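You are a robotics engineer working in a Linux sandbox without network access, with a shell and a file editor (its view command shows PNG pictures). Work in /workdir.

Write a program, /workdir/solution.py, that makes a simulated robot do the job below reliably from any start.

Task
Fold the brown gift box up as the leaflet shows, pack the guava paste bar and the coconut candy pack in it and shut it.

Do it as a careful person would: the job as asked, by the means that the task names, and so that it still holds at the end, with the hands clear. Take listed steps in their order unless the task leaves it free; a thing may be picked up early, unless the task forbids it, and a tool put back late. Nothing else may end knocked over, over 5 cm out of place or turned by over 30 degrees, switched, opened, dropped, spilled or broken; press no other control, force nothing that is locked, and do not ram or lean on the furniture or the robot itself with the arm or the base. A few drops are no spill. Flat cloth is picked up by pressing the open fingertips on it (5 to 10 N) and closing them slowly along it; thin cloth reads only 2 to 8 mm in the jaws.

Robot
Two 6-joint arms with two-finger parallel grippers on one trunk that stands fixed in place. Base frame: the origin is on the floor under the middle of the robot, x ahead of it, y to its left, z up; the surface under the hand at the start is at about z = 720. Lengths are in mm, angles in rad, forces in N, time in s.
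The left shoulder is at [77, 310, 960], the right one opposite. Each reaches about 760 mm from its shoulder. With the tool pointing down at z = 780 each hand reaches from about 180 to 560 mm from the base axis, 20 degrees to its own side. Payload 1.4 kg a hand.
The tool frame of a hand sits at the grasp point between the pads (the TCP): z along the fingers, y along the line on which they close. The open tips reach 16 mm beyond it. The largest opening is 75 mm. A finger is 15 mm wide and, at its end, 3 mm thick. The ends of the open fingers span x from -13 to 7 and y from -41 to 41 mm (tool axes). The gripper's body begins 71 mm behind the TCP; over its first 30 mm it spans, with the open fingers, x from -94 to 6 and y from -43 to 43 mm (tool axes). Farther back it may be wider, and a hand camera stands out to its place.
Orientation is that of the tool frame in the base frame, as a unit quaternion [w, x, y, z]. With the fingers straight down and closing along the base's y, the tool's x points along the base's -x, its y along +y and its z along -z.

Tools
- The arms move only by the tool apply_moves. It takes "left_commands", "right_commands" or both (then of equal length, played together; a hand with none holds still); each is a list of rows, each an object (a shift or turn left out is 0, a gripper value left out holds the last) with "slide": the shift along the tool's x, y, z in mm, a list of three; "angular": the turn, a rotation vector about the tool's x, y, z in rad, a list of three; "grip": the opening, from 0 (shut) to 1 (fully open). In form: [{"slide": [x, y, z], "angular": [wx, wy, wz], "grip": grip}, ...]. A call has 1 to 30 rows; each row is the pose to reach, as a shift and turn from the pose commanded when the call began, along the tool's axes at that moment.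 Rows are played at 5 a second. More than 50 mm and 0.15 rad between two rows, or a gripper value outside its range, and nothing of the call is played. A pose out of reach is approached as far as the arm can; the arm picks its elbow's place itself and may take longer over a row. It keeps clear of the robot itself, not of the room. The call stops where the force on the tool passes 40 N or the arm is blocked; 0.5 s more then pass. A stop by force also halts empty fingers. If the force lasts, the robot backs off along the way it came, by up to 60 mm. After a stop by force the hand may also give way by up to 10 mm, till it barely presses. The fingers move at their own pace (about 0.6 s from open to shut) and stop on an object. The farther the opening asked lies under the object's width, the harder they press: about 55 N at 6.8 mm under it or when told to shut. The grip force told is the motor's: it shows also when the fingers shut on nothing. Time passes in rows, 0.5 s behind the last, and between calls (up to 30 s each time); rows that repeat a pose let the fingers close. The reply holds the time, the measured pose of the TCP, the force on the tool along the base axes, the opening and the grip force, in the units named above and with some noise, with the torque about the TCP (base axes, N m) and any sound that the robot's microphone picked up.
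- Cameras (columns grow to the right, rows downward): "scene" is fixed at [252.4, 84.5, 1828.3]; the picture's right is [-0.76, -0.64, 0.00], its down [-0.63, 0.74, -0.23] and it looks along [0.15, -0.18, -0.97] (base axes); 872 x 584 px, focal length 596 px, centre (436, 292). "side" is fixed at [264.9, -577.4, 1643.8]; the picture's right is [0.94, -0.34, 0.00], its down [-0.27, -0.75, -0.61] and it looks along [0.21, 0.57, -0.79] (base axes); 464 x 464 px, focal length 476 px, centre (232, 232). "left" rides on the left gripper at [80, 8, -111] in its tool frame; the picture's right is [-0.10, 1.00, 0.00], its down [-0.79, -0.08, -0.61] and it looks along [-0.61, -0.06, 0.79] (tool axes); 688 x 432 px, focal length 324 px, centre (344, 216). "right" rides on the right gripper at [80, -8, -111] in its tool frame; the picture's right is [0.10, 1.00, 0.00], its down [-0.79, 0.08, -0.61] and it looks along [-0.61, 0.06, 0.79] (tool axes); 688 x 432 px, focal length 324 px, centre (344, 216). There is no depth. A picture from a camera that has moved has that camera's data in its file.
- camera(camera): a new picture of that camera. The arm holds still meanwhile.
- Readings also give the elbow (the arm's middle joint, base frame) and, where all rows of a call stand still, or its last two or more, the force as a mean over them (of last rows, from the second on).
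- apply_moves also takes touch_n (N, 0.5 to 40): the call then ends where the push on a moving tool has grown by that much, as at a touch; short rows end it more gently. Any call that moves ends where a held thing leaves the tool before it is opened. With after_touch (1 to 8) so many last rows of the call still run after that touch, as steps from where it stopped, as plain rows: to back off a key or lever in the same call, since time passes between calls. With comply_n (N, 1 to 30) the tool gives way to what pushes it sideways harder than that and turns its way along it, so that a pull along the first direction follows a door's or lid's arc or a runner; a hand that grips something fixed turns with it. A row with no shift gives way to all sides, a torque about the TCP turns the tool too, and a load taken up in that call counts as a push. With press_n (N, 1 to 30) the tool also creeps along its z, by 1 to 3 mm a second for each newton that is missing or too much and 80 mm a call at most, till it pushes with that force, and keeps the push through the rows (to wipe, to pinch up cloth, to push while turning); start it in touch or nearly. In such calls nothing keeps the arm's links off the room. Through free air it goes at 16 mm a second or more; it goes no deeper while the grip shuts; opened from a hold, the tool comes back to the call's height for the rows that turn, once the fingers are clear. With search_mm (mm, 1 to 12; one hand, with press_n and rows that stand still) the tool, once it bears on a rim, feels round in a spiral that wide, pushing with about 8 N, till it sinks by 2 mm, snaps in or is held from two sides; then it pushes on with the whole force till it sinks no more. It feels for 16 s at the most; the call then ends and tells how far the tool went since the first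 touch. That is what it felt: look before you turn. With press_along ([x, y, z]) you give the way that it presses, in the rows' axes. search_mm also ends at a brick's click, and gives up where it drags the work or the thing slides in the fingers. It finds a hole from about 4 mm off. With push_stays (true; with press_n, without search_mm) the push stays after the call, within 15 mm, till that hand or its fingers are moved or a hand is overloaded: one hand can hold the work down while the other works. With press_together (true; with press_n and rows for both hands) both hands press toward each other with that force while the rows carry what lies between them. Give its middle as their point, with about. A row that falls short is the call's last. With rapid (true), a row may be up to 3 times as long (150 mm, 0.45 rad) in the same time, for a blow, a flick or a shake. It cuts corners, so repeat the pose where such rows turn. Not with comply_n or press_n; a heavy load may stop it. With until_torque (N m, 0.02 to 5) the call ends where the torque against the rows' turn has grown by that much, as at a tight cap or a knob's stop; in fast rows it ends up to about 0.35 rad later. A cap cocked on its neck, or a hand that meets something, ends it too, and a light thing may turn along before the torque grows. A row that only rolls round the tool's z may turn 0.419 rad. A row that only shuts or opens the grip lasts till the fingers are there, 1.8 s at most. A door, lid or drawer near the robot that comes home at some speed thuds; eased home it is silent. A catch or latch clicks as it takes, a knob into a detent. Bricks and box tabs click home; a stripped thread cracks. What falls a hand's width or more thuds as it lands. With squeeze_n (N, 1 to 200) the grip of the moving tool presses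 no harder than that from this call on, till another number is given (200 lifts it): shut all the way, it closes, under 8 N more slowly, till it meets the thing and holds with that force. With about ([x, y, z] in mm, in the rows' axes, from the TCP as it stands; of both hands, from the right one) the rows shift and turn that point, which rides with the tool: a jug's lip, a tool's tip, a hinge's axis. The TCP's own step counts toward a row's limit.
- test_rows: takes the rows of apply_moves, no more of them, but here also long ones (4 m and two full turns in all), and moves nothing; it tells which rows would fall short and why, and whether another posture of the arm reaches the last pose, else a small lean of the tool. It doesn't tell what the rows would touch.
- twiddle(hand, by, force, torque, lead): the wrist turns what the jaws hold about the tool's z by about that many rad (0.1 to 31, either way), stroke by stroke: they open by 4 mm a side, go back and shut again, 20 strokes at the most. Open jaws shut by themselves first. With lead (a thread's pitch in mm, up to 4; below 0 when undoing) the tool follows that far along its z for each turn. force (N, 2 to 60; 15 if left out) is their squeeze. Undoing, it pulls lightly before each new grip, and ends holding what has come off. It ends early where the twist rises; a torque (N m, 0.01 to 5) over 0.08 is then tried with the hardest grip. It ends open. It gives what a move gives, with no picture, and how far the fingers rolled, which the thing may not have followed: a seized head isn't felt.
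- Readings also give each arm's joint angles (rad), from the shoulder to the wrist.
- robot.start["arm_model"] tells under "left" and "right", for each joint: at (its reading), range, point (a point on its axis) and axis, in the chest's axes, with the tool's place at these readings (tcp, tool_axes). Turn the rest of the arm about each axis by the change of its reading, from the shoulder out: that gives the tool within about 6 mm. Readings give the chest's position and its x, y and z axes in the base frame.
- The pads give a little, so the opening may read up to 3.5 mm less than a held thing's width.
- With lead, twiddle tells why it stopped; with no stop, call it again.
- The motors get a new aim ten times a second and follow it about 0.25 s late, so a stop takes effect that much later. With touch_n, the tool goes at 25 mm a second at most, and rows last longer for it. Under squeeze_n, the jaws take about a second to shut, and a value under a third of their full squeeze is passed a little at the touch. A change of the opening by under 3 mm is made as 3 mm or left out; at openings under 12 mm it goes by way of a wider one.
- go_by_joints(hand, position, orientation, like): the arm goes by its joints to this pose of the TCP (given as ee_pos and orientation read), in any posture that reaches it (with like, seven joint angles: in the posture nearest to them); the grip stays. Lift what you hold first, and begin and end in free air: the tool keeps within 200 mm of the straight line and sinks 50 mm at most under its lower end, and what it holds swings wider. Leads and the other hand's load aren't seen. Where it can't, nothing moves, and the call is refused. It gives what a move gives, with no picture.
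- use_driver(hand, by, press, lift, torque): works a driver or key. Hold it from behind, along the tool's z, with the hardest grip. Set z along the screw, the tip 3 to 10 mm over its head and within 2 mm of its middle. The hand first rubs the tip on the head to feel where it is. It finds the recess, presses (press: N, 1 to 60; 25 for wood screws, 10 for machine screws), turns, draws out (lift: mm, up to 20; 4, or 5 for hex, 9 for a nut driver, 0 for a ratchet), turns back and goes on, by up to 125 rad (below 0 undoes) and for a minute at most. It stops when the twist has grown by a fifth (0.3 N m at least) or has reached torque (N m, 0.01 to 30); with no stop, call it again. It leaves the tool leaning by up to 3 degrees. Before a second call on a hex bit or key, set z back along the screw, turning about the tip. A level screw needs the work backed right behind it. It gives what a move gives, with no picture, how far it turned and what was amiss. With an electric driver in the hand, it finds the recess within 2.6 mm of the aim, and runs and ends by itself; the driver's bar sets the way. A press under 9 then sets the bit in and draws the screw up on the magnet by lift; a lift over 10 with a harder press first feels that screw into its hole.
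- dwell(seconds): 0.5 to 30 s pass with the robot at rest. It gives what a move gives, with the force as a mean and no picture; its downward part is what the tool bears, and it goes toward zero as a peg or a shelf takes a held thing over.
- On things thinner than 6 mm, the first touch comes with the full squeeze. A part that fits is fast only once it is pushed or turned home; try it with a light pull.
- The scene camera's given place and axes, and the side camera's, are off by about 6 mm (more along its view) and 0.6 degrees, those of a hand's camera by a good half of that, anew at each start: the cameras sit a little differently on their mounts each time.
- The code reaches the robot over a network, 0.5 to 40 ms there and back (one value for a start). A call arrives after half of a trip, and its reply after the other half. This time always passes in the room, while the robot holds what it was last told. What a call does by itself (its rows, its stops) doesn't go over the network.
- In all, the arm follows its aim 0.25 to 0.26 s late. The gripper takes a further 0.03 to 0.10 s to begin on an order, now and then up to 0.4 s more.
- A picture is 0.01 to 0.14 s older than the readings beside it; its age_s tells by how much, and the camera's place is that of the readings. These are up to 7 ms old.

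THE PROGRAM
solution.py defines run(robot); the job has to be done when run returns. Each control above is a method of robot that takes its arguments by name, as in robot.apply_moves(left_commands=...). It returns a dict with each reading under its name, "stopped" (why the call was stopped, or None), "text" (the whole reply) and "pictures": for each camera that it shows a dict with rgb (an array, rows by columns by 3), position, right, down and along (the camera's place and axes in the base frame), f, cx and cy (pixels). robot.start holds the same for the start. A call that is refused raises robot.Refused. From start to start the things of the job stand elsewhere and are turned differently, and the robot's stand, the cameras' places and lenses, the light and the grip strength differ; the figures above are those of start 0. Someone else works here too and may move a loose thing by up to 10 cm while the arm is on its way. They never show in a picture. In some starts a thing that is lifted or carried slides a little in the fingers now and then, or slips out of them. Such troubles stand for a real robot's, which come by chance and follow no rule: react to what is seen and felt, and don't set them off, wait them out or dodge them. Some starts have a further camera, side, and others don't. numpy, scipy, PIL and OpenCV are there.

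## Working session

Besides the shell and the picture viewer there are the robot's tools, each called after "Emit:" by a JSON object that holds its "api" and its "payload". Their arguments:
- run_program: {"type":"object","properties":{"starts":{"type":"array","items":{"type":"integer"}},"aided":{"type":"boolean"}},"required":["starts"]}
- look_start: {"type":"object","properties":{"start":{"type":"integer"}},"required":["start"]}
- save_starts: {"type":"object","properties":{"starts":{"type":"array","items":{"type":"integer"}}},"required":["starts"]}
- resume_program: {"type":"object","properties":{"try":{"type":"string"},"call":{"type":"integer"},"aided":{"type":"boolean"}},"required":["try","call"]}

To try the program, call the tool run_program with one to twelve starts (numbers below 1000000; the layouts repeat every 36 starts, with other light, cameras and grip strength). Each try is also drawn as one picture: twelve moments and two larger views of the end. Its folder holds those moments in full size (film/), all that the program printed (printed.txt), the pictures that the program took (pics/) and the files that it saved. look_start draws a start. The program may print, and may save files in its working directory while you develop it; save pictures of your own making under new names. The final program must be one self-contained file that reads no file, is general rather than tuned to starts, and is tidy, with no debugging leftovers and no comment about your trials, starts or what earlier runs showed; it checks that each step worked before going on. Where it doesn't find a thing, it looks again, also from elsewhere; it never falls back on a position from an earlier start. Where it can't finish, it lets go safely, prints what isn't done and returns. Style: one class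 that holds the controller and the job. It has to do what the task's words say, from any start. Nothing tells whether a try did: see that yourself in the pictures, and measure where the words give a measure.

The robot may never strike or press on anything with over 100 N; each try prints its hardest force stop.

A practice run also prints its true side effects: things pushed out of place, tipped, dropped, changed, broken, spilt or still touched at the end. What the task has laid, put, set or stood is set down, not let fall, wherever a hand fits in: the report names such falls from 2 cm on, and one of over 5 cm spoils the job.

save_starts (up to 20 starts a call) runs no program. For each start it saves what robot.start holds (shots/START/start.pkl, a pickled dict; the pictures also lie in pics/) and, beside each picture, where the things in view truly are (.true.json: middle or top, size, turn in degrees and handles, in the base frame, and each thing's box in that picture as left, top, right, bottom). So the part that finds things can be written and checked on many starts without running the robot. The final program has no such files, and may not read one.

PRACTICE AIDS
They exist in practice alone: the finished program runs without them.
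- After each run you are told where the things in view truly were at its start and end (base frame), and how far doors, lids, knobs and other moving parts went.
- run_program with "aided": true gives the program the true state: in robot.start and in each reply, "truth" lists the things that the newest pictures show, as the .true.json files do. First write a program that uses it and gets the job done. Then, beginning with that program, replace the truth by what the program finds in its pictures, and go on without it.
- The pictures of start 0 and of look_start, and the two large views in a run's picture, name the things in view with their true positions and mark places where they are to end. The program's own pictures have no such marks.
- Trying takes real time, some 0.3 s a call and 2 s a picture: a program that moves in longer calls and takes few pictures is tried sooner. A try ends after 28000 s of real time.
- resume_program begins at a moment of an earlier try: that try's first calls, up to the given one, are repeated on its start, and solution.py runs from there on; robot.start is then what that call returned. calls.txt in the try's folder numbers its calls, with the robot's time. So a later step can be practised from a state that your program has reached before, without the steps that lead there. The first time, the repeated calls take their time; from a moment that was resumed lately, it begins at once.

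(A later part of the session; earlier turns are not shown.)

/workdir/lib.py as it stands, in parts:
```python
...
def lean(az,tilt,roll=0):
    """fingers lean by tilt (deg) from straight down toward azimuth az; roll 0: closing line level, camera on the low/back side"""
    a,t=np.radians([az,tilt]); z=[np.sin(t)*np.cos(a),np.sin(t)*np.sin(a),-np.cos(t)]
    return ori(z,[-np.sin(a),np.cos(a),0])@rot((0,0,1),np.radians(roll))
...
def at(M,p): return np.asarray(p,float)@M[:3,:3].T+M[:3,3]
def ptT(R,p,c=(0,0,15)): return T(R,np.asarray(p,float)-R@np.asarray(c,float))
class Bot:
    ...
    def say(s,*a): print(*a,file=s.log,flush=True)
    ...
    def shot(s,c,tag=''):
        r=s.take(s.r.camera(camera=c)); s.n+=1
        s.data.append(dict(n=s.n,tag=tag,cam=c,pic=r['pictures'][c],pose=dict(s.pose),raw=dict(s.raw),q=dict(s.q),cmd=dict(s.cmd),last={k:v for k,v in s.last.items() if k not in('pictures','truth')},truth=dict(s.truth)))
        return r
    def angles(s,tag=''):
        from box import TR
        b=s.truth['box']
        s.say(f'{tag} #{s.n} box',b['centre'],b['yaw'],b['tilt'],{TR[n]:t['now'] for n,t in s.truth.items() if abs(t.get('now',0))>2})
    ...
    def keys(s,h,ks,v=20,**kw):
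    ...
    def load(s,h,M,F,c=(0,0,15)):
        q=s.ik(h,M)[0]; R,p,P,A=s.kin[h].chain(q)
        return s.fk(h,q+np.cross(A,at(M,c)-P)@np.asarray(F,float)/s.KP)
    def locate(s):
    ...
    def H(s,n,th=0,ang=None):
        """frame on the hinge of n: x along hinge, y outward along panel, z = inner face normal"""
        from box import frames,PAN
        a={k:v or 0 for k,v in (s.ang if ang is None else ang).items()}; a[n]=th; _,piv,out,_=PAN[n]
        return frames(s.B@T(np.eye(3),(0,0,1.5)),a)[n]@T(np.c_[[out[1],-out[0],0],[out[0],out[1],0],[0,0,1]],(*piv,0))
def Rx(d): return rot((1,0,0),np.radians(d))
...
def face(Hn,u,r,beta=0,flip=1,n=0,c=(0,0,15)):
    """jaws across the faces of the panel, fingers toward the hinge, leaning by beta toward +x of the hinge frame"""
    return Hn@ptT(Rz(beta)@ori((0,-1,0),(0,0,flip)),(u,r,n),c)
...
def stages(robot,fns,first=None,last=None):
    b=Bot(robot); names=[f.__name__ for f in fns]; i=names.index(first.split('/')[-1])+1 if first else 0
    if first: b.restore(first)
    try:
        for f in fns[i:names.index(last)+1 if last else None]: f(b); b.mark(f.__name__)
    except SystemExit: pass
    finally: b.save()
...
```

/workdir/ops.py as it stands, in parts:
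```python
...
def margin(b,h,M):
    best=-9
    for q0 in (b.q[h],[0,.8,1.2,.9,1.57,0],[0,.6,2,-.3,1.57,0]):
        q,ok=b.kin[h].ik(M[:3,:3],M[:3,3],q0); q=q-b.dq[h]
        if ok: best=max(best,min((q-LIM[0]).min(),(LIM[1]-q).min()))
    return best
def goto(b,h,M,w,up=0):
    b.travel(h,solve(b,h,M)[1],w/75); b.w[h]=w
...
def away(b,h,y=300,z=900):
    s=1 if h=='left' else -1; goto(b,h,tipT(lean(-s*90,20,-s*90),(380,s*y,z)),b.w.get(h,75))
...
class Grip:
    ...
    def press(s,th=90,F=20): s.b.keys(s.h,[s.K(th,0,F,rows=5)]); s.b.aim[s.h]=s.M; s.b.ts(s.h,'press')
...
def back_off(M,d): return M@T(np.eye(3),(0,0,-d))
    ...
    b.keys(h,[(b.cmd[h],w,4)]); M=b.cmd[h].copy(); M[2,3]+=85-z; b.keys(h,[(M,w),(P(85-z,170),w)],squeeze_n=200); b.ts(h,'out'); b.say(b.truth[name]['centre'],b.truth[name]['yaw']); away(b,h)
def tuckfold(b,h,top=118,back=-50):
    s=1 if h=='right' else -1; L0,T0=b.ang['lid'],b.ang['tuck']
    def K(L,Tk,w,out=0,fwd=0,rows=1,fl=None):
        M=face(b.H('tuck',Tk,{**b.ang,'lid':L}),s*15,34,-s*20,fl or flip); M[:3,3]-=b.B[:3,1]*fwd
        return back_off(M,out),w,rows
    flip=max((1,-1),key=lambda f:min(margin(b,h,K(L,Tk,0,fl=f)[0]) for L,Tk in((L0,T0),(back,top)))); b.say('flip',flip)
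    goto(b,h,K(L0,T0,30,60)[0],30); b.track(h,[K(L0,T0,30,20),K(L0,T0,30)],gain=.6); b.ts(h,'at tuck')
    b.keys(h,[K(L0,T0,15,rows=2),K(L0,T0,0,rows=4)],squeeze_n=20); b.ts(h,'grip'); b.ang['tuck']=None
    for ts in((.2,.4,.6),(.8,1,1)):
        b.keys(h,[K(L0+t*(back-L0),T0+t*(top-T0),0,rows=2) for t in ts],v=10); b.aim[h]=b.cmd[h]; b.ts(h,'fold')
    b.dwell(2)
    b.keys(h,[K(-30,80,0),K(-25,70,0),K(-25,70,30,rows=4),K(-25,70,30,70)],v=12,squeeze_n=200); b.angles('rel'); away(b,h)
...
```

View /workdir/v/a.png

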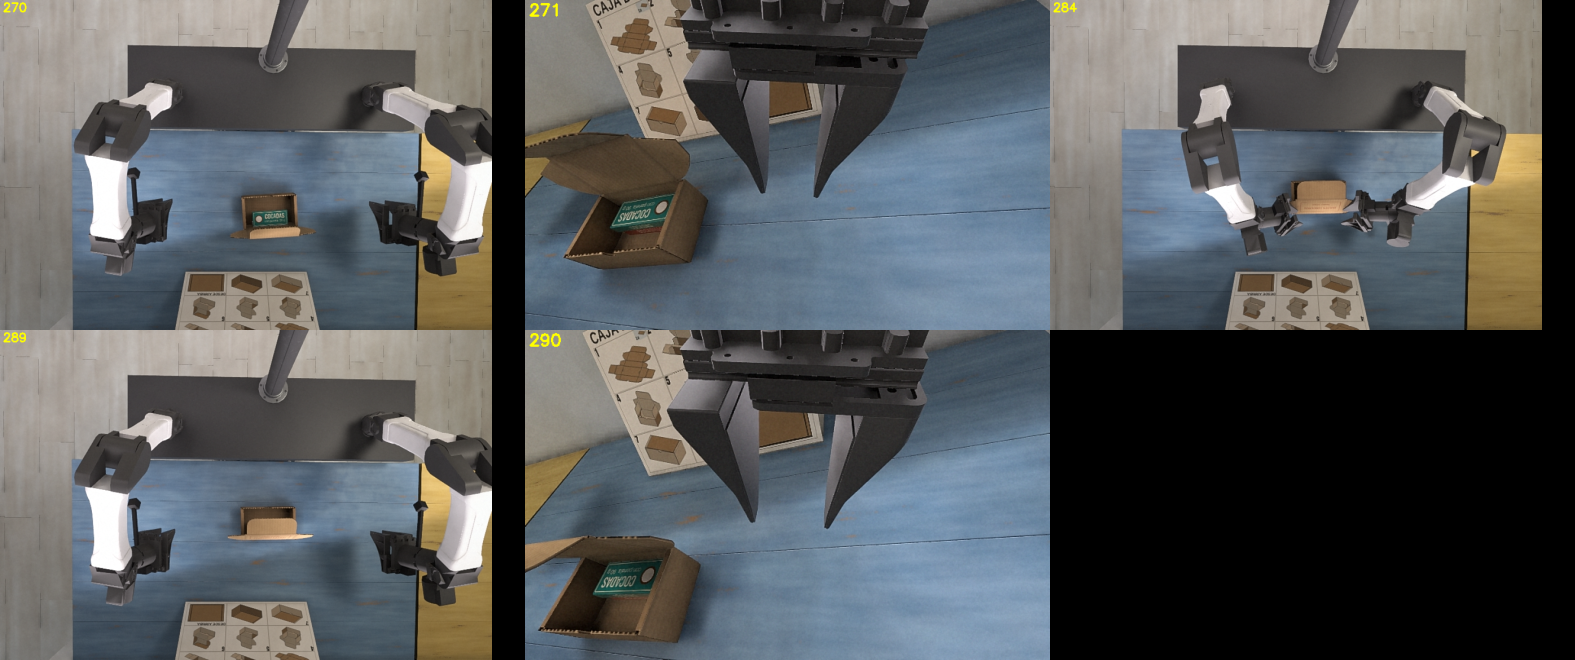

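```bash
cd /workdir; python3 - <<'E'
s=open('ops.py').read()
s=s[:s.index("def tuckfold")]
s+='''def holder(b,h):
    s=1 if h=='left' else -1
    return Grip(b,h,50*s,-s,-26*s,r=46)
def letgo(b,g):
    b.keys(g.h,[g.K(89,0,2,rows=3),g.K(89,24,rows=4),g.K(89,24,0,60)],v=15); away(b,g.h)
def grab(b,g):
    h=g.h; goto(b,h,g.K(89,24,0,60)[0],24); b.track(h,[g.K(89,24,0,25),g.K(89,24)],gain=.7); b.keys(h,[(b.cmd[h],12,2),(b.cmd[h],0,4)],squeeze_n=200); g.press()
def tuckfold(b,h,top=118,back=-40,beta=35):
    s=1 if h=='right' else -1; L0,T0=b.ang['lid'],b.ang['tuck']
    def K(L,Tk,w,out=0,rows=1,fl=None):
        M=face(b.H('tuck',Tk,{**b.ang,'lid':L}),s*30,36,-s*beta,fl or flip)
        return back_off(M,out),w,rows
    flip=max((1,-1),key=lambda f:min(margin(b,h,K(L,Tk,0,fl=f)[0]) for L,Tk in((L0,T0),(back,top)))); b.say('flip',flip)
    goto(b,h,K(L0,T0,30,60)[0],30); b.track(h,[K(L0,T0,30,20),K(L0,T0,30)],gain=.6); b.ts(h,'at tuck')
    b.keys(h,[K(L0,T0,15,rows=2),K(L0,T0,0,rows=4)],squeeze_n=20); b.ts(h,'grip'); b.ang['tuck']=None
    for ts in((.2,.4,.6),(.8,1,1)):
        b.keys(h,[K(L0+t*(back-L0),T0+t*(top-T0),0,rows=2) for t in ts],v=10); b.aim[h]=b.cmd[h]; b.ts(h,'fold')
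    b.dwell(2)
    b.keys(h,[K(-15,90,0),K(0,85,0),K(10,75,0,rows=3)],v=12); b.angles('fwd')
    b.keys(h,[K(5,72,40,rows=4),K(5,72,40,70)],v=12,squeeze_n=200); b.angles('rel'); away(b,h)
def wing(b,h,top=25):
    L=b.ang['lid']; sx=1 if h=='right' else -1; Hl=b.H('lid',L); n='wing'+'LR'[sx>0]
    R=b.B[:3,:3]@Rx(L)@lean(90+90*sx,60,0); side=np.sign(R[:,1]@Hl[:3,2])
    def K(x,d,w,s=55,rows=1): return ptT(R,at(Hl,(sx*x,s,d)),(0,side*w/2,15)),w,rows
    b.ang[n]=None
    goto(b,h,K(180,-18,10,90)[0],10)
    def go(tag,*ks,**kw):
        b.track(h,[K(*k,**kw) for k in ks],gain=.5,v=8); b.ts(h,tag)
    go('behind',(118,-18,10))
    go('30',(118,0,20),(113,20,35))
    go('60',(98,38,55))
    go('90',(78,44,62))
    go('120',(56,38,52))
    go('140',(44,28,40))
    go('155',(36,top-3,top+3),(36,top-4,top),rows=3)
    b.dwell(4); b.ts(h,'held')
    b.keys(h,[K(40,30,42),K(56,42,56),K(80,50,66),K(110,50,66),K(180,50,66,90)],v=10); b.angles('out'); away(b,h)
def shut(b,h):
    s=1 if h=='right' else -1; L0,T0=b.ang['lid'],b.ang['tuck']
    def K(L,Tk,r,w,pitch,up=0,rows=1):
        R=b.B[:3,:3]@Rx(pitch)@lean(90+90*s,15,0); side=-np.sign(R[:,1]@b.B[:3,1])
        return ptT(R,at(b.H('tuck',Tk,{**b.ang,'lid':L}),(s*10,r,-1.5))+[0,0,up],(0,side*w/2,15)),w,rows
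    def V(L,Tk,r,pitch,gap=0):
        M=K(L,Tk,r,0,pitch)[0]; Hl=np.linalg.inv(b.H('lid',L)); p=at(Hl,at(M,(0,0,15))); u=Hl[:3,:3]@M[:3,1]
        return K(L,Tk,r,min((p[2]+1.5)/abs(u[2])+gap,70),pitch,rows=2)
    b.ang['lid']=b.ang['tuck']=None
    goto(b,h,K(L0,T0,36,60,0,50)[0],60)
    def go(tag,*ks): b.track(h,ks,gain=.5,v=8); b.ts(h,tag)
    go('on',K(L0,T0,36,60,0,8))
    go('a',K(L0+5,T0+8,36,60,0),K(20,80,36,60,0))
    go('b',K(30,90,36,60,0),V(38,102,36,0,6))
    go('c',V(44,116,36,4))
    go('d',V(52,116,36,8),V(58,116,35,12))
    go('e',V(64,116,34,15))
    def Q(L,F=0,up=0,w=75,r=70):
        R=b.B[:3,:3]@Rx(15)@lean(90+90*s,15,0); side=np.sign(R[:,1]@b.B[:3,1])
        return b.load(h,ptT(R,at(b.H('lid',L),(s*10,r,-1.5))+[0,0,up],(0,side*w/2,15)),(0,0,-F)),w,3
    b.keys(h,[Q(66,w=55),Q(70,w=62)]); b.angles('in'); b.keys(h,[Q(80),Q(90),Q(90,6)],v=8); b.angles('down'); b.dwell(3); b.angles('down')
    b.keys(h,[Q(90),Q(90,0,30),Q(90,0,90)],v=10); b.angles('free'); away(b,h); b.dwell(5); b.angles('end')
'''
open('ops.py','w').write(s)
E
cat > solution.py <<'E'
import sys; sys.path.insert(0,'/workdir')
from ops import *
def packs(b): pass
def wingR(b):
    g=holder(b,'left'); grab(b,g); b.shot('scene','cal'); b.locate(); wing(b,'right'); letgo(b,g); b.shot('scene'); b.locate()
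def wingL(b):
    g=holder(b,'right'); grab(b,g); b.shot('scene','cal'); b.locate(); wing(b,'left'); b.shot('scene'); b.locate()
def tuck(b):
    g=holder(b,'right'); tuckfold(b,'left'); letgo(b,g); b.shot('scene'); b.shot('right'); b.locate()
def close(b):
    shut(b,'right'); b.shot('scene'); b.shot('right'); b.locate()
def run(robot): stages(robot,[packs,wingR,wingL,tuck,close],'054/packs')
E
sed -i 's/^DRY=.*/DRY={"tuck":67,"lid":0,"back":85,"wingL":92,"wingR":92}/' dry.py
python3 dry.py
```

```text
call 274 ['wing:247', 'go:240', '_track:195', 'keys:127'] right near tuck -1 .. right near tuck -1 2
call 275 ['wing:247', 'go:240', '_track:195', 'keys:127'] right near tuck -1 .. right near tuck -1 2
call 276 ['wingR:5', 'wing:249', 'keys:127'] right near tuck 3 .. right near tuck 3 1
mark wingR
call 293 ['wing:247', 'go:240', '_track:195', 'keys:127'] left near tuck -1 .. left near tuck -1 2
call 294 ['wing:247', 'go:240', '_track:195', 'keys:127'] left near tuck -1 .. left near tuck -1 2
mark wingL
call 302 ['tuck:9', 'tuckfold:229', 'keys:127'] left near wingL -2 .. left near wingL -7 2
call 303 ['tuck:9', 'tuckfold:231', 'keys:127'] left near wingL -1 .. left joint 4 -0.15 6
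call 304 ['tuck:9', 'tuckfold:232', 'keys:127'] left joint 4 -0.07 .. left body 149 5
call 305 ['tuckfold:232', 'away:102', 'goto:10', 'travel:153'] left body 167 .. left body 167 1
mark tuckTraceback (most recent call last):
  File "/workdir/dry.py", line 33, in <module>
    os.chdir('/workdir/v'); import runpy; runpy.run_path('/workdir/solution.py')['run'](R)
                                          ~~~~~~~~~~~~~~~~~~~~~~~~~~~~~~~~~~~~~~~~~~~~~^^^
  File "/workdir/solution.py", line 12, in run
    def run(robot): stages(robot,[packs,wingR,wingL,tuck,close],'054/packs')
                    ~~~~~~^^^^^^^^^^^^^^^^^^^^^^^^^^^^^^^^^^^^^^^^^^^^^^^^^^
  File "/workdir/lib.py", line 183, in stages
    for f in fns[i:names.index(last)+1 if last else None]: f(b); b.mark(f.__name__)
                                                           ~^^^
  File "/workdir/solution.py", line 11, in close
    shut(b,'right'); b.shot('scene'); b.shot('right'); b.locate()
    ~~~~^^^^^^^^^^^
  File "/workdir/ops.py", line 259, in shut
    goto(b,h,K(L0,T0,36,60,0,50)[0],60)
    ~~~~^^^^^^^^^^^^^^^^^^^^^^^^^^^^^^^
  File "/workdir/ops.py", line 10, in goto
    b.travel(h,solve(b,h,M)[1],w/75); b.w[h]=w
    ~~~~~~~~^^^^^^^^^^^^^^^^^^^^^^^^
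  File "/workdir/lib.py", line 150, in travel
    p=[s.fk(h,q0+(q1-q0)*i/n) for i in range(n+1)]
                  ~~^~~
TypeError: unsupported operand type(s) for -: 'NoneType' and 'float'
```

```bash
cd /workdir; ls; wc -l *.py; cat lib.py
```

```text
__pycache__
box.py
cal.py
cal2.py
cal3.py
cal4.py
ck
dry.py
fake.py
geo.py
kin.py
lib.py
ops.py
pics
reach.py
runs
sh.sh
sh2.sh
shots
show.py
solution.py
start0
summ.py
t.py
tips.py
util.py
v
   76 box.py
    9 cal.py
   30 cal2.py
   33 cal3.py
   36 cal4.py
   33 dry.py
   10 fake.py
   57 geo.py
   29 kin.py
  200 lib.py
  271 ops.py
   16 reach.py
   11 show.py
   12 solution.py
    9 summ.py
   12 t.py
   44 tips.py
   26 util.py
  914 total
import numpy as np, pickle, time
from scipy.spatial.transform import Rotation as Rot
from kin import *
np.set_printoptions(precision=1,suppress=True,linewidth=170)
def unit(v): v=np.asarray(v,float); return v/np.linalg.norm(v)
def T(R,p):
    M=np.eye(4); M[:3,:3]=R; M[:3,3]=p; return M
def rv(R): return Rot.from_matrix(R).as_rotvec()
def ex(w): return Rot.from_rotvec(w).as_matrix()
def ori(z,y):
    z=unit(z); y=np.asarray(y,float); y=unit(y-z*(y@z)); return np.c_[np.cross(y,z),y,z]
def lean(az,tilt,roll=0):
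    """fingers lean by tilt (deg) from straight down toward azimuth az; roll 0: closing line level, camera on the low/back side"""
    a,t=np.radians([az,tilt]); z=[np.sin(t)*np.cos(a),np.sin(t)*np.sin(a),-np.cos(t)]
    return ori(z,[-np.sin(a),np.cos(a),0])@rot((0,0,1),np.radians(roll))
def tipT(R,p): return T(R,np.asarray(p,float)-R@[0,0,16])
def tip(M): return M[:3,3]+16*M[:3,2]
def lerp(A,B,t): return T(ex(t*rv(B[:3,:3]@A[:3,:3].T))@A[:3,:3],A[:3,3]+t*(B[:3,3]-A[:3,3]))
LIM=np.array([[-2.5,-1.45,.42,-1.5,.1,-2.0],[2.9,2.0,2.95,1.5,3.04,2.0]])

CAL={15:{'left':[-1.62,0.4,0.64,0.91,-1.72,3.95],'right':[-1.28,-0.1,0.24,2.28,-0.08,1.41]}}
TIPD={'left':(1.94,3.83,2.63),'right':(-2.66,-1.26,4.49)}
def mount(h):
    s=1 if h=='left' else -1
    z=unit([-.607,-.06*s,.792]); x=unit([-.099*s,.995,0]); x=unit(x-z*(x@z)); return T(np.c_[x,np.cross(z,x),z],np.array((80,8*s,-111))-TIPD[h])
def at(M,p): return np.asarray(p,float)@M[:3,:3].T+M[:3,3]
def ptT(R,p,c=(0,0,15)): return T(R,np.asarray(p,float)-R@np.asarray(c,float))
class Bot:
    def __init__(s,robot,start=15):
        import util
        S=util.start(start)
        s.r=robot; s.kin={h:Kin(S['arm_model'][h]) for h in('left','right')}
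        c=pickle.load(open('/workdir/v/cal15.pkl','rb')); s.kin0={h:Kin(S['arm_model'][h]) for h in c}
        s.dq={h:np.radians(c[h][0]) for h in c}
        for h,k in s.kin.items(): W=c[h][1]; k.pt=at(W,k.pt); k.ax=k.ax@W[:3,:3].T; k.tcp=at(W,k.tcp); k.R=W[:3,:3]@k.R
        s.pose={}; s.q={}; s.raw={}; s.log=open('log.txt','w'); s.truth={}; s.data=[]; s.n=0
        s.take(robot.start if 'left_ee_pos' in robot.start else robot.dwell(seconds=.5)); s.cmd={h:s.pose[h].copy() for h in s.pose}; s.rcmd={h:s.raw[h].copy() for h in s.pose}
    def say(s,*a): print(*a,file=s.log,flush=True)
    def fk(s,h,q): return T(*s.kin[h].chain(q)[:2])
    def true(s,h,M):
        q=s.kin0[h].ik(M[:3,:3],M[:3,3],s.q[h]-s.dq[h])[0]; return s.fk(h,q+s.dq[h]+s.sag(h,q))
    def sag(s,h,q):
        R,p,P,A=s.kin0[h].chain(q); m=np.array([0,1.47,.98,.47,.4,.7])*9.81e-3
        com=np.array([P[0],*((P[1:5]+P[2:6])/2),p-R@[44,0,95]])
        return np.radians([0,.05,.19,.6,.5,0])*[A[i]@np.cross(m[i:]@(com[i:]-P[i]),[0,0,-1]) for i in range(6)]
    def take(s,r):
        if 'left_ee_pos' in r:
            s.last=r
            for h in('left','right'):
                s.raw[h]=T(Rq(r[h+'_orientation']),r[h+'_ee_pos']); s.q[h]=np.array(r[h+'_joint angles'])[J]+s.dq[h]
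                s.pose[h]=s.true(h,s.raw[h])
        for t in r.get('truth',[]): s.truth[t['name'].replace('brown gift box','box').replace('box ','')]=t
        return r
    def ik(s,h,M,q=None):
        q,ok=s.kin[h].ik(M[:3,:3],M[:3,3],s.q[h] if q is None else q)
        return q,ok and (q-s.dq[h]>LIM[0]).all() and (q-s.dq[h]<LIM[1]).all()
    def play(s,paths,grip={},**kw):
        n=max(len(p) for p in paths.values())
        for i in range(0,n,30):
            a={}; raws={}
            for h,p in paths.items():
                p=(list(p)+[p[-1]]*(n-len(p)))[i:i+30]; C=s.rcmd[h]; rows=[]; q=s.q[h]; raws[h]=[C]
                for k,M in enumerate(p):
                    q=s.ik(h,M,q)[0]; N=T(*s.kin0[h].chain(q-s.dq[h]-s.sag(h,q-s.dq[h]))[:2]); raws[h].append(N)
                    D=np.linalg.inv(C)@N; row={'slide':D[:3,3].tolist(),'angular':rv(D[:3,:3]).tolist()}
                    if h in grip: row['grip']=grip[h] if np.isscalar(grip[h]) else grip[h][min(i+k,len(grip[h])-1)]
                    rows.append(row)
                a[h+'_commands']=rows; s.cmd[h]=p[-1]; s.rcmd[h]=N
            r=s.take(s.r.apply_moves(**a,**kw)); s.n+=1
            extra=[l for l in r['text'].split('\n') if not l.startswith(('left_','right_','time','chest','left joints','right joints','stops so'))]
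            extra=[l for l in extra if not l.startswith(('stopped in row',))]
            if extra: s.say('   !!',extra)
            if 'click' in r['text']: s.heard='click'
            if s.verbose: s.angles('   .'+str(r['stopped'])[:30]+' w%.1f'%r[h+'_width'])
            if r['stopped'] or 'out of reach' in r['text']:
                held={h:[s.cmd[h]] for h in s.cmd if h not in paths and np.linalg.norm(s.cmd[h][:3,3]-s.pose[h][:3,3])>8}
                for h in s.cmd: s.cmd[h]=s.pose[h].copy(); s.rcmd[h]=s.raw[h].copy()
                if 'left the tool' in r['text']:
                    k=i+int(r['text'].split('stopped in row ')[1].split()[0])-1; k=max(k,1) if n>1 else 0; s.say('   (left the tool)')
                    rest={**held,**{h:list(p)[min(k,len(p)-1):] for h,p in paths.items()}}
                    m=max(len(s.line(s.cmd[h],p[0],40,.12)) for h,p in rest.items())
                    rest={h:[lerp(s.cmd[h],p[0],(j+1)/m) for j in range(m-1)]+p for h,p in rest.items()}
                    return s.play(rest,{h:g if np.isscalar(g) else [g[min(k,len(g)-1)]]*(m-1)+list(g[min(k,len(g)-1):]) for h,g in grip.items()},**kw)
                if 'out of reach' in r['text'] and s.strict: s.shot('scene','abort'); s.save(); raise SystemExit
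                break
        return r
    strict=True; verbose=False; heard=''
    def line(s,A,B,v=20,w=.1):
        n=int(np.ceil(max(np.linalg.norm(B[:3,3]-A[:3,3])/v,np.linalg.norm(rv(B[:3,:3]@A[:3,:3].T))/w,1e-6)))
        return [lerp(A,B,(i+1)/n) for i in range(n)]
    def via(s,h,Ms,v=20):
        A=s.cmd[h]; out=[]; q=s.q[h]
        for B in Ms:
            out+=s.line(A,B,v); A=B
        for M in out:
            q,ok=s.ik(h,M,q)
            if not ok: s.say('   IK?',h,M[:3,3],q.round(2).tolist()); break
        return out
    def move(s,h,*Ms,v=20,grip=None,hold=0,**kw):
        p=s.via(h,Ms,v); p+=[p[-1]]*hold
        return s.play({h:p},{} if grip is None else {h:grip},**kw)
    def shift(s,h,d,**kw):
        M=s.cmd[h].copy(); M[:3,3]+=d; return s.move(h,M,**kw)
    def setbox(s,x,y,yaw): s.yaw=yaw; s.B=T(rot((0,0,1),np.radians(yaw)),(x,y,720))
    def P(s,p,az,tilt,roll=0,c=(0,0,15)): return s.B@ptT(lean(az,tilt,roll),p,c)
    def state(s,h,tag='',c=(0,0,15)):
        Bi=np.linalg.inv(s.B); C,M=Bi@s.cmd[h],Bi@s.pose[h]
        s.say(f'{tag} #{s.n} {h} pt',at(M,c),'err',at(M,c)-at(C,c),'rot',np.degrees(rv(M[:3,:3]@C[:3,:3].T)),'F',Bi[:3,:3]@s.last[h+'_ft_force'],'w',s.last[h+'_width'])
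    def shot(s,c,tag=''):
        r=s.take(s.r.camera(camera=c)); s.n+=1
        s.data.append(dict(n=s.n,tag=tag,cam=c,pic=r['pictures'][c],pose=dict(s.pose),raw=dict(s.raw),q=dict(s.q),cmd=dict(s.cmd),last={k:v for k,v in s.last.items() if k not in('pictures','truth')},truth=dict(s.truth)))
        return r
    def angles(s,tag=''):
        from box import TR
        b=s.truth['box']
        s.say(f'{tag} #{s.n} box',b['centre'],b['yaw'],b['tilt'],{TR[n]:t['now'] for n,t in s.truth.items() if abs(t.get('now',0))>2})
    def save(s): pickle.dump(s.data,open('data.pkl','wb'))
    def keys(s,h,ks,v=20,**kw):
        A=s.cmd[h]; w0=s.w.get(h,75); p=[]; g=[]
        for B,w,*n in ks:
            L=s.line(A,B,v); L=[lerp(A,B,(i+1)/n[0]) for i in range(n[0])] if n and n[0]>len(L) else L
            p+=L; g+=[w/75]*len(L); A=B; w0=w
        s.w[h]=w0; q=s.q[h]
        for M in p:
            q,ok=s.ik(h,M,q)
            if not ok: s.say('   IK?',h,M[:3,3],q.round(2).tolist()); break
        return s.play({h:p},{h:g},**kw)
    w={}
    KP=np.array([80,80,80,10,10,10.])*1000
    def load(s,h,M,F,c=(0,0,15)):
        q=s.ik(h,M)[0]; R,p,P,A=s.kin[h].chain(q)
        return s.fk(h,q+np.cross(A,at(M,c)-P)@np.asarray(F,float)/s.KP)
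    def locate(s):
        from box import TR,PAN
        b=s.truth['box']; a=[(0,0)]; w=[b['centre'][:2]]
        for n,t in s.truth.items():
            if n in TR and PAN[TR[n]][0]=='floor': a.append(PAN[TR[n]][1]); w.append(t['pivot'][:2])
        a=np.array(a,float); w=np.array(w,float); yaw=b['yaw']
        if len(a)>2:
            za=(a-a.mean(0))@[1,1j]; zw=(w-w.mean(0))@[1,1j]; yaw=np.degrees(np.angle((zw*za.conj()).sum()))
        c=w.mean(0)-rot((0,0,1),np.radians(yaw))[:2,:2]@a.mean(0); s.setbox(*c,yaw)
        s.ang={TR[n]:t['now'] for n,t in s.truth.items() if n in TR}
    def look(s,h):
        from box import fitflat
        p=s.shot(h)['pictures'][h]; Cm=s.pose[h]@mount(h); B=s.B@T(np.eye(3),(0,0,1.5)); C,n,r,_=fitflat(p,Cm,B,(20,12,8,5,3,3))
        Bn=Cm@np.linalg.inv(C)@s.B; t=at(s.pose[h],(0,0,15)); s.say('look',h,n,'%.2f'%r,'true-model tip',at(np.linalg.inv(Bn),t)-at(np.linalg.inv(s.B),t),np.degrees(rv(Bn[:3,:3].T@s.B[:3,:3]))); s.B=Bn
    def travel(s,h,q1,grip=None):
        q0=s.ik(h,s.cmd[h])[0]; n=1
        while True:
            p=[s.fk(h,q0+(q1-q0)*i/n) for i in range(n+1)]
            if all(np.linalg.norm(a[:3,3]-b[:3,3])<42 and np.linalg.norm(rv(a[:3,:3].T@b[:3,:3]))<.135 for a,b in zip(p,p[1:])): break
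            n+=1
        return s.play({h:p[1:]+p[-1:]*2},{} if grip is None else {h:grip})
    def H(s,n,th=0,ang=None):
        """frame on the hinge of n: x along hinge, y outward along panel, z = inner face normal"""
        from box import frames,PAN
        a={k:v or 0 for k,v in (s.ang if ang is None else ang).items()}; a[n]=th; _,piv,out,_=PAN[n]
        return frames(s.B@T(np.eye(3),(0,0,1.5)),a)[n]@T(np.c_[[out[1],-out[0],0],[out[0],out[1],0],[0,0,1]],(*piv,0))
def Rx(d): return rot((1,0,0),np.radians(d))
def Ry(d): return rot((0,1,0),np.radians(d))
def Rz(d): return rot((0,0,1),np.radians(d))
def face(Hn,u,r,beta=0,flip=1,n=0,c=(0,0,15)):
    """jaws across the faces of the panel, fingers toward the hinge, leaning by beta toward +x of the hinge frame"""
    return Hn@ptT(Rz(beta)@ori((0,-1,0),(0,0,flip)),(u,r,n),c)
def pinch(H0,u,d,z,phi,w,beta=0,flip=1):
    """inner fingertip d inside the hinge and z over the mid-plane, jaws line turned up by phi"""
    return H0@ptT(Rx(phi)@Ry(-beta)@ori((0,0,-1),(0,flip,0)),(u,-d,z),(0,-flip*w/2,15))
def _mark(s,name):
    import os
    s.say(f'== mark {name} call {s.n}'); pickle.dump({k:getattr(s,k) for k in('cmd','rcmd','B','ang','w','n','truth','q')},open(f'{name}.pkl','wb'))
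def _restore(s,name):
    import glob
    f=f'/workdir/ck/{name}.pkl' if '/' not in name else glob.glob('/workdir/runs/%s_*/%s.pkl'%tuple(name.split('/')))[0]
    for k,v in pickle.load(open(f,'rb')).items(): setattr(s,k,v)
    s.yaw=np.degrees(np.arctan2(s.B[1,0],s.B[0,0]))
def _dwell(s,t): s.take(s.r.dwell(seconds=t)); s.n+=1
def _st(s,h,t=''): s.state(h,t); s.angles('     ')
Bot.mark,Bot.restore,Bot.dwell,Bot.st=_mark,_restore,_dwell,_st
def stages(robot,fns,first=None,last=None):
    b=Bot(robot); names=[f.__name__ for f in fns]; i=names.index(first.split('/')[-1])+1 if first else 0
    if first: b.restore(first)
    try:
        for f in fns[i:names.index(last)+1 if last else None]: f(b); b.mark(f.__name__)
    except SystemExit: pass
    finally: b.save()
def _sprung(s,h):
    return s.ik(h,s.cmd[h])[0]-s.ik(h,s.pose[h])[0]
def _force(s,h,c=(0,0,15)):
    q=s.ik(h,s.pose[h])[0]; R,p,P,A=s.kin[h].chain(q); Jm=np.cross(A,at(s.pose[h],c)-P); W=1/np.array([1,1,1,.15,.15,.15])
    return np.linalg.lstsq(Jm*W[:,None],s.sprung(h)*s.KP*W,rcond=None)[0]
def _track(s,h,ks,gain=1,fmax=25,v=12,**kw):
    """each key is played in its own call, shifted by the give of the joints seen so far"""
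    for M,w,*n in ks:
        dq=s.sprung(h)*gain; dq*=min(1,fmax/(np.linalg.norm(s.force(h))+1e-6))
        r=s.keys(h,[(s.fk(h,s.ik(h,M)[0]+dq),w,*n)],v=v,**kw); s.aim[h]=M
    return r
def _ts(s,h,t='',c=(0,0,15)):
    Bi=np.linalg.inv(s.B); M=Bi@s.pose[h]; A=Bi@s.aim.get(h,s.cmd[h])
    s.say(f'{t} #{s.n} {h} pt',at(M,c),'off aim',at(M,c)-at(A,c),'push',Bi[:3,:3]@s.force(h,c),'w',s.last[h+'_width']); s.angles('     ')
Bot.sprung,Bot.force,Bot.track,Bot.ts,Bot.aim=_sprung,_force,_track,_ts,{}
```

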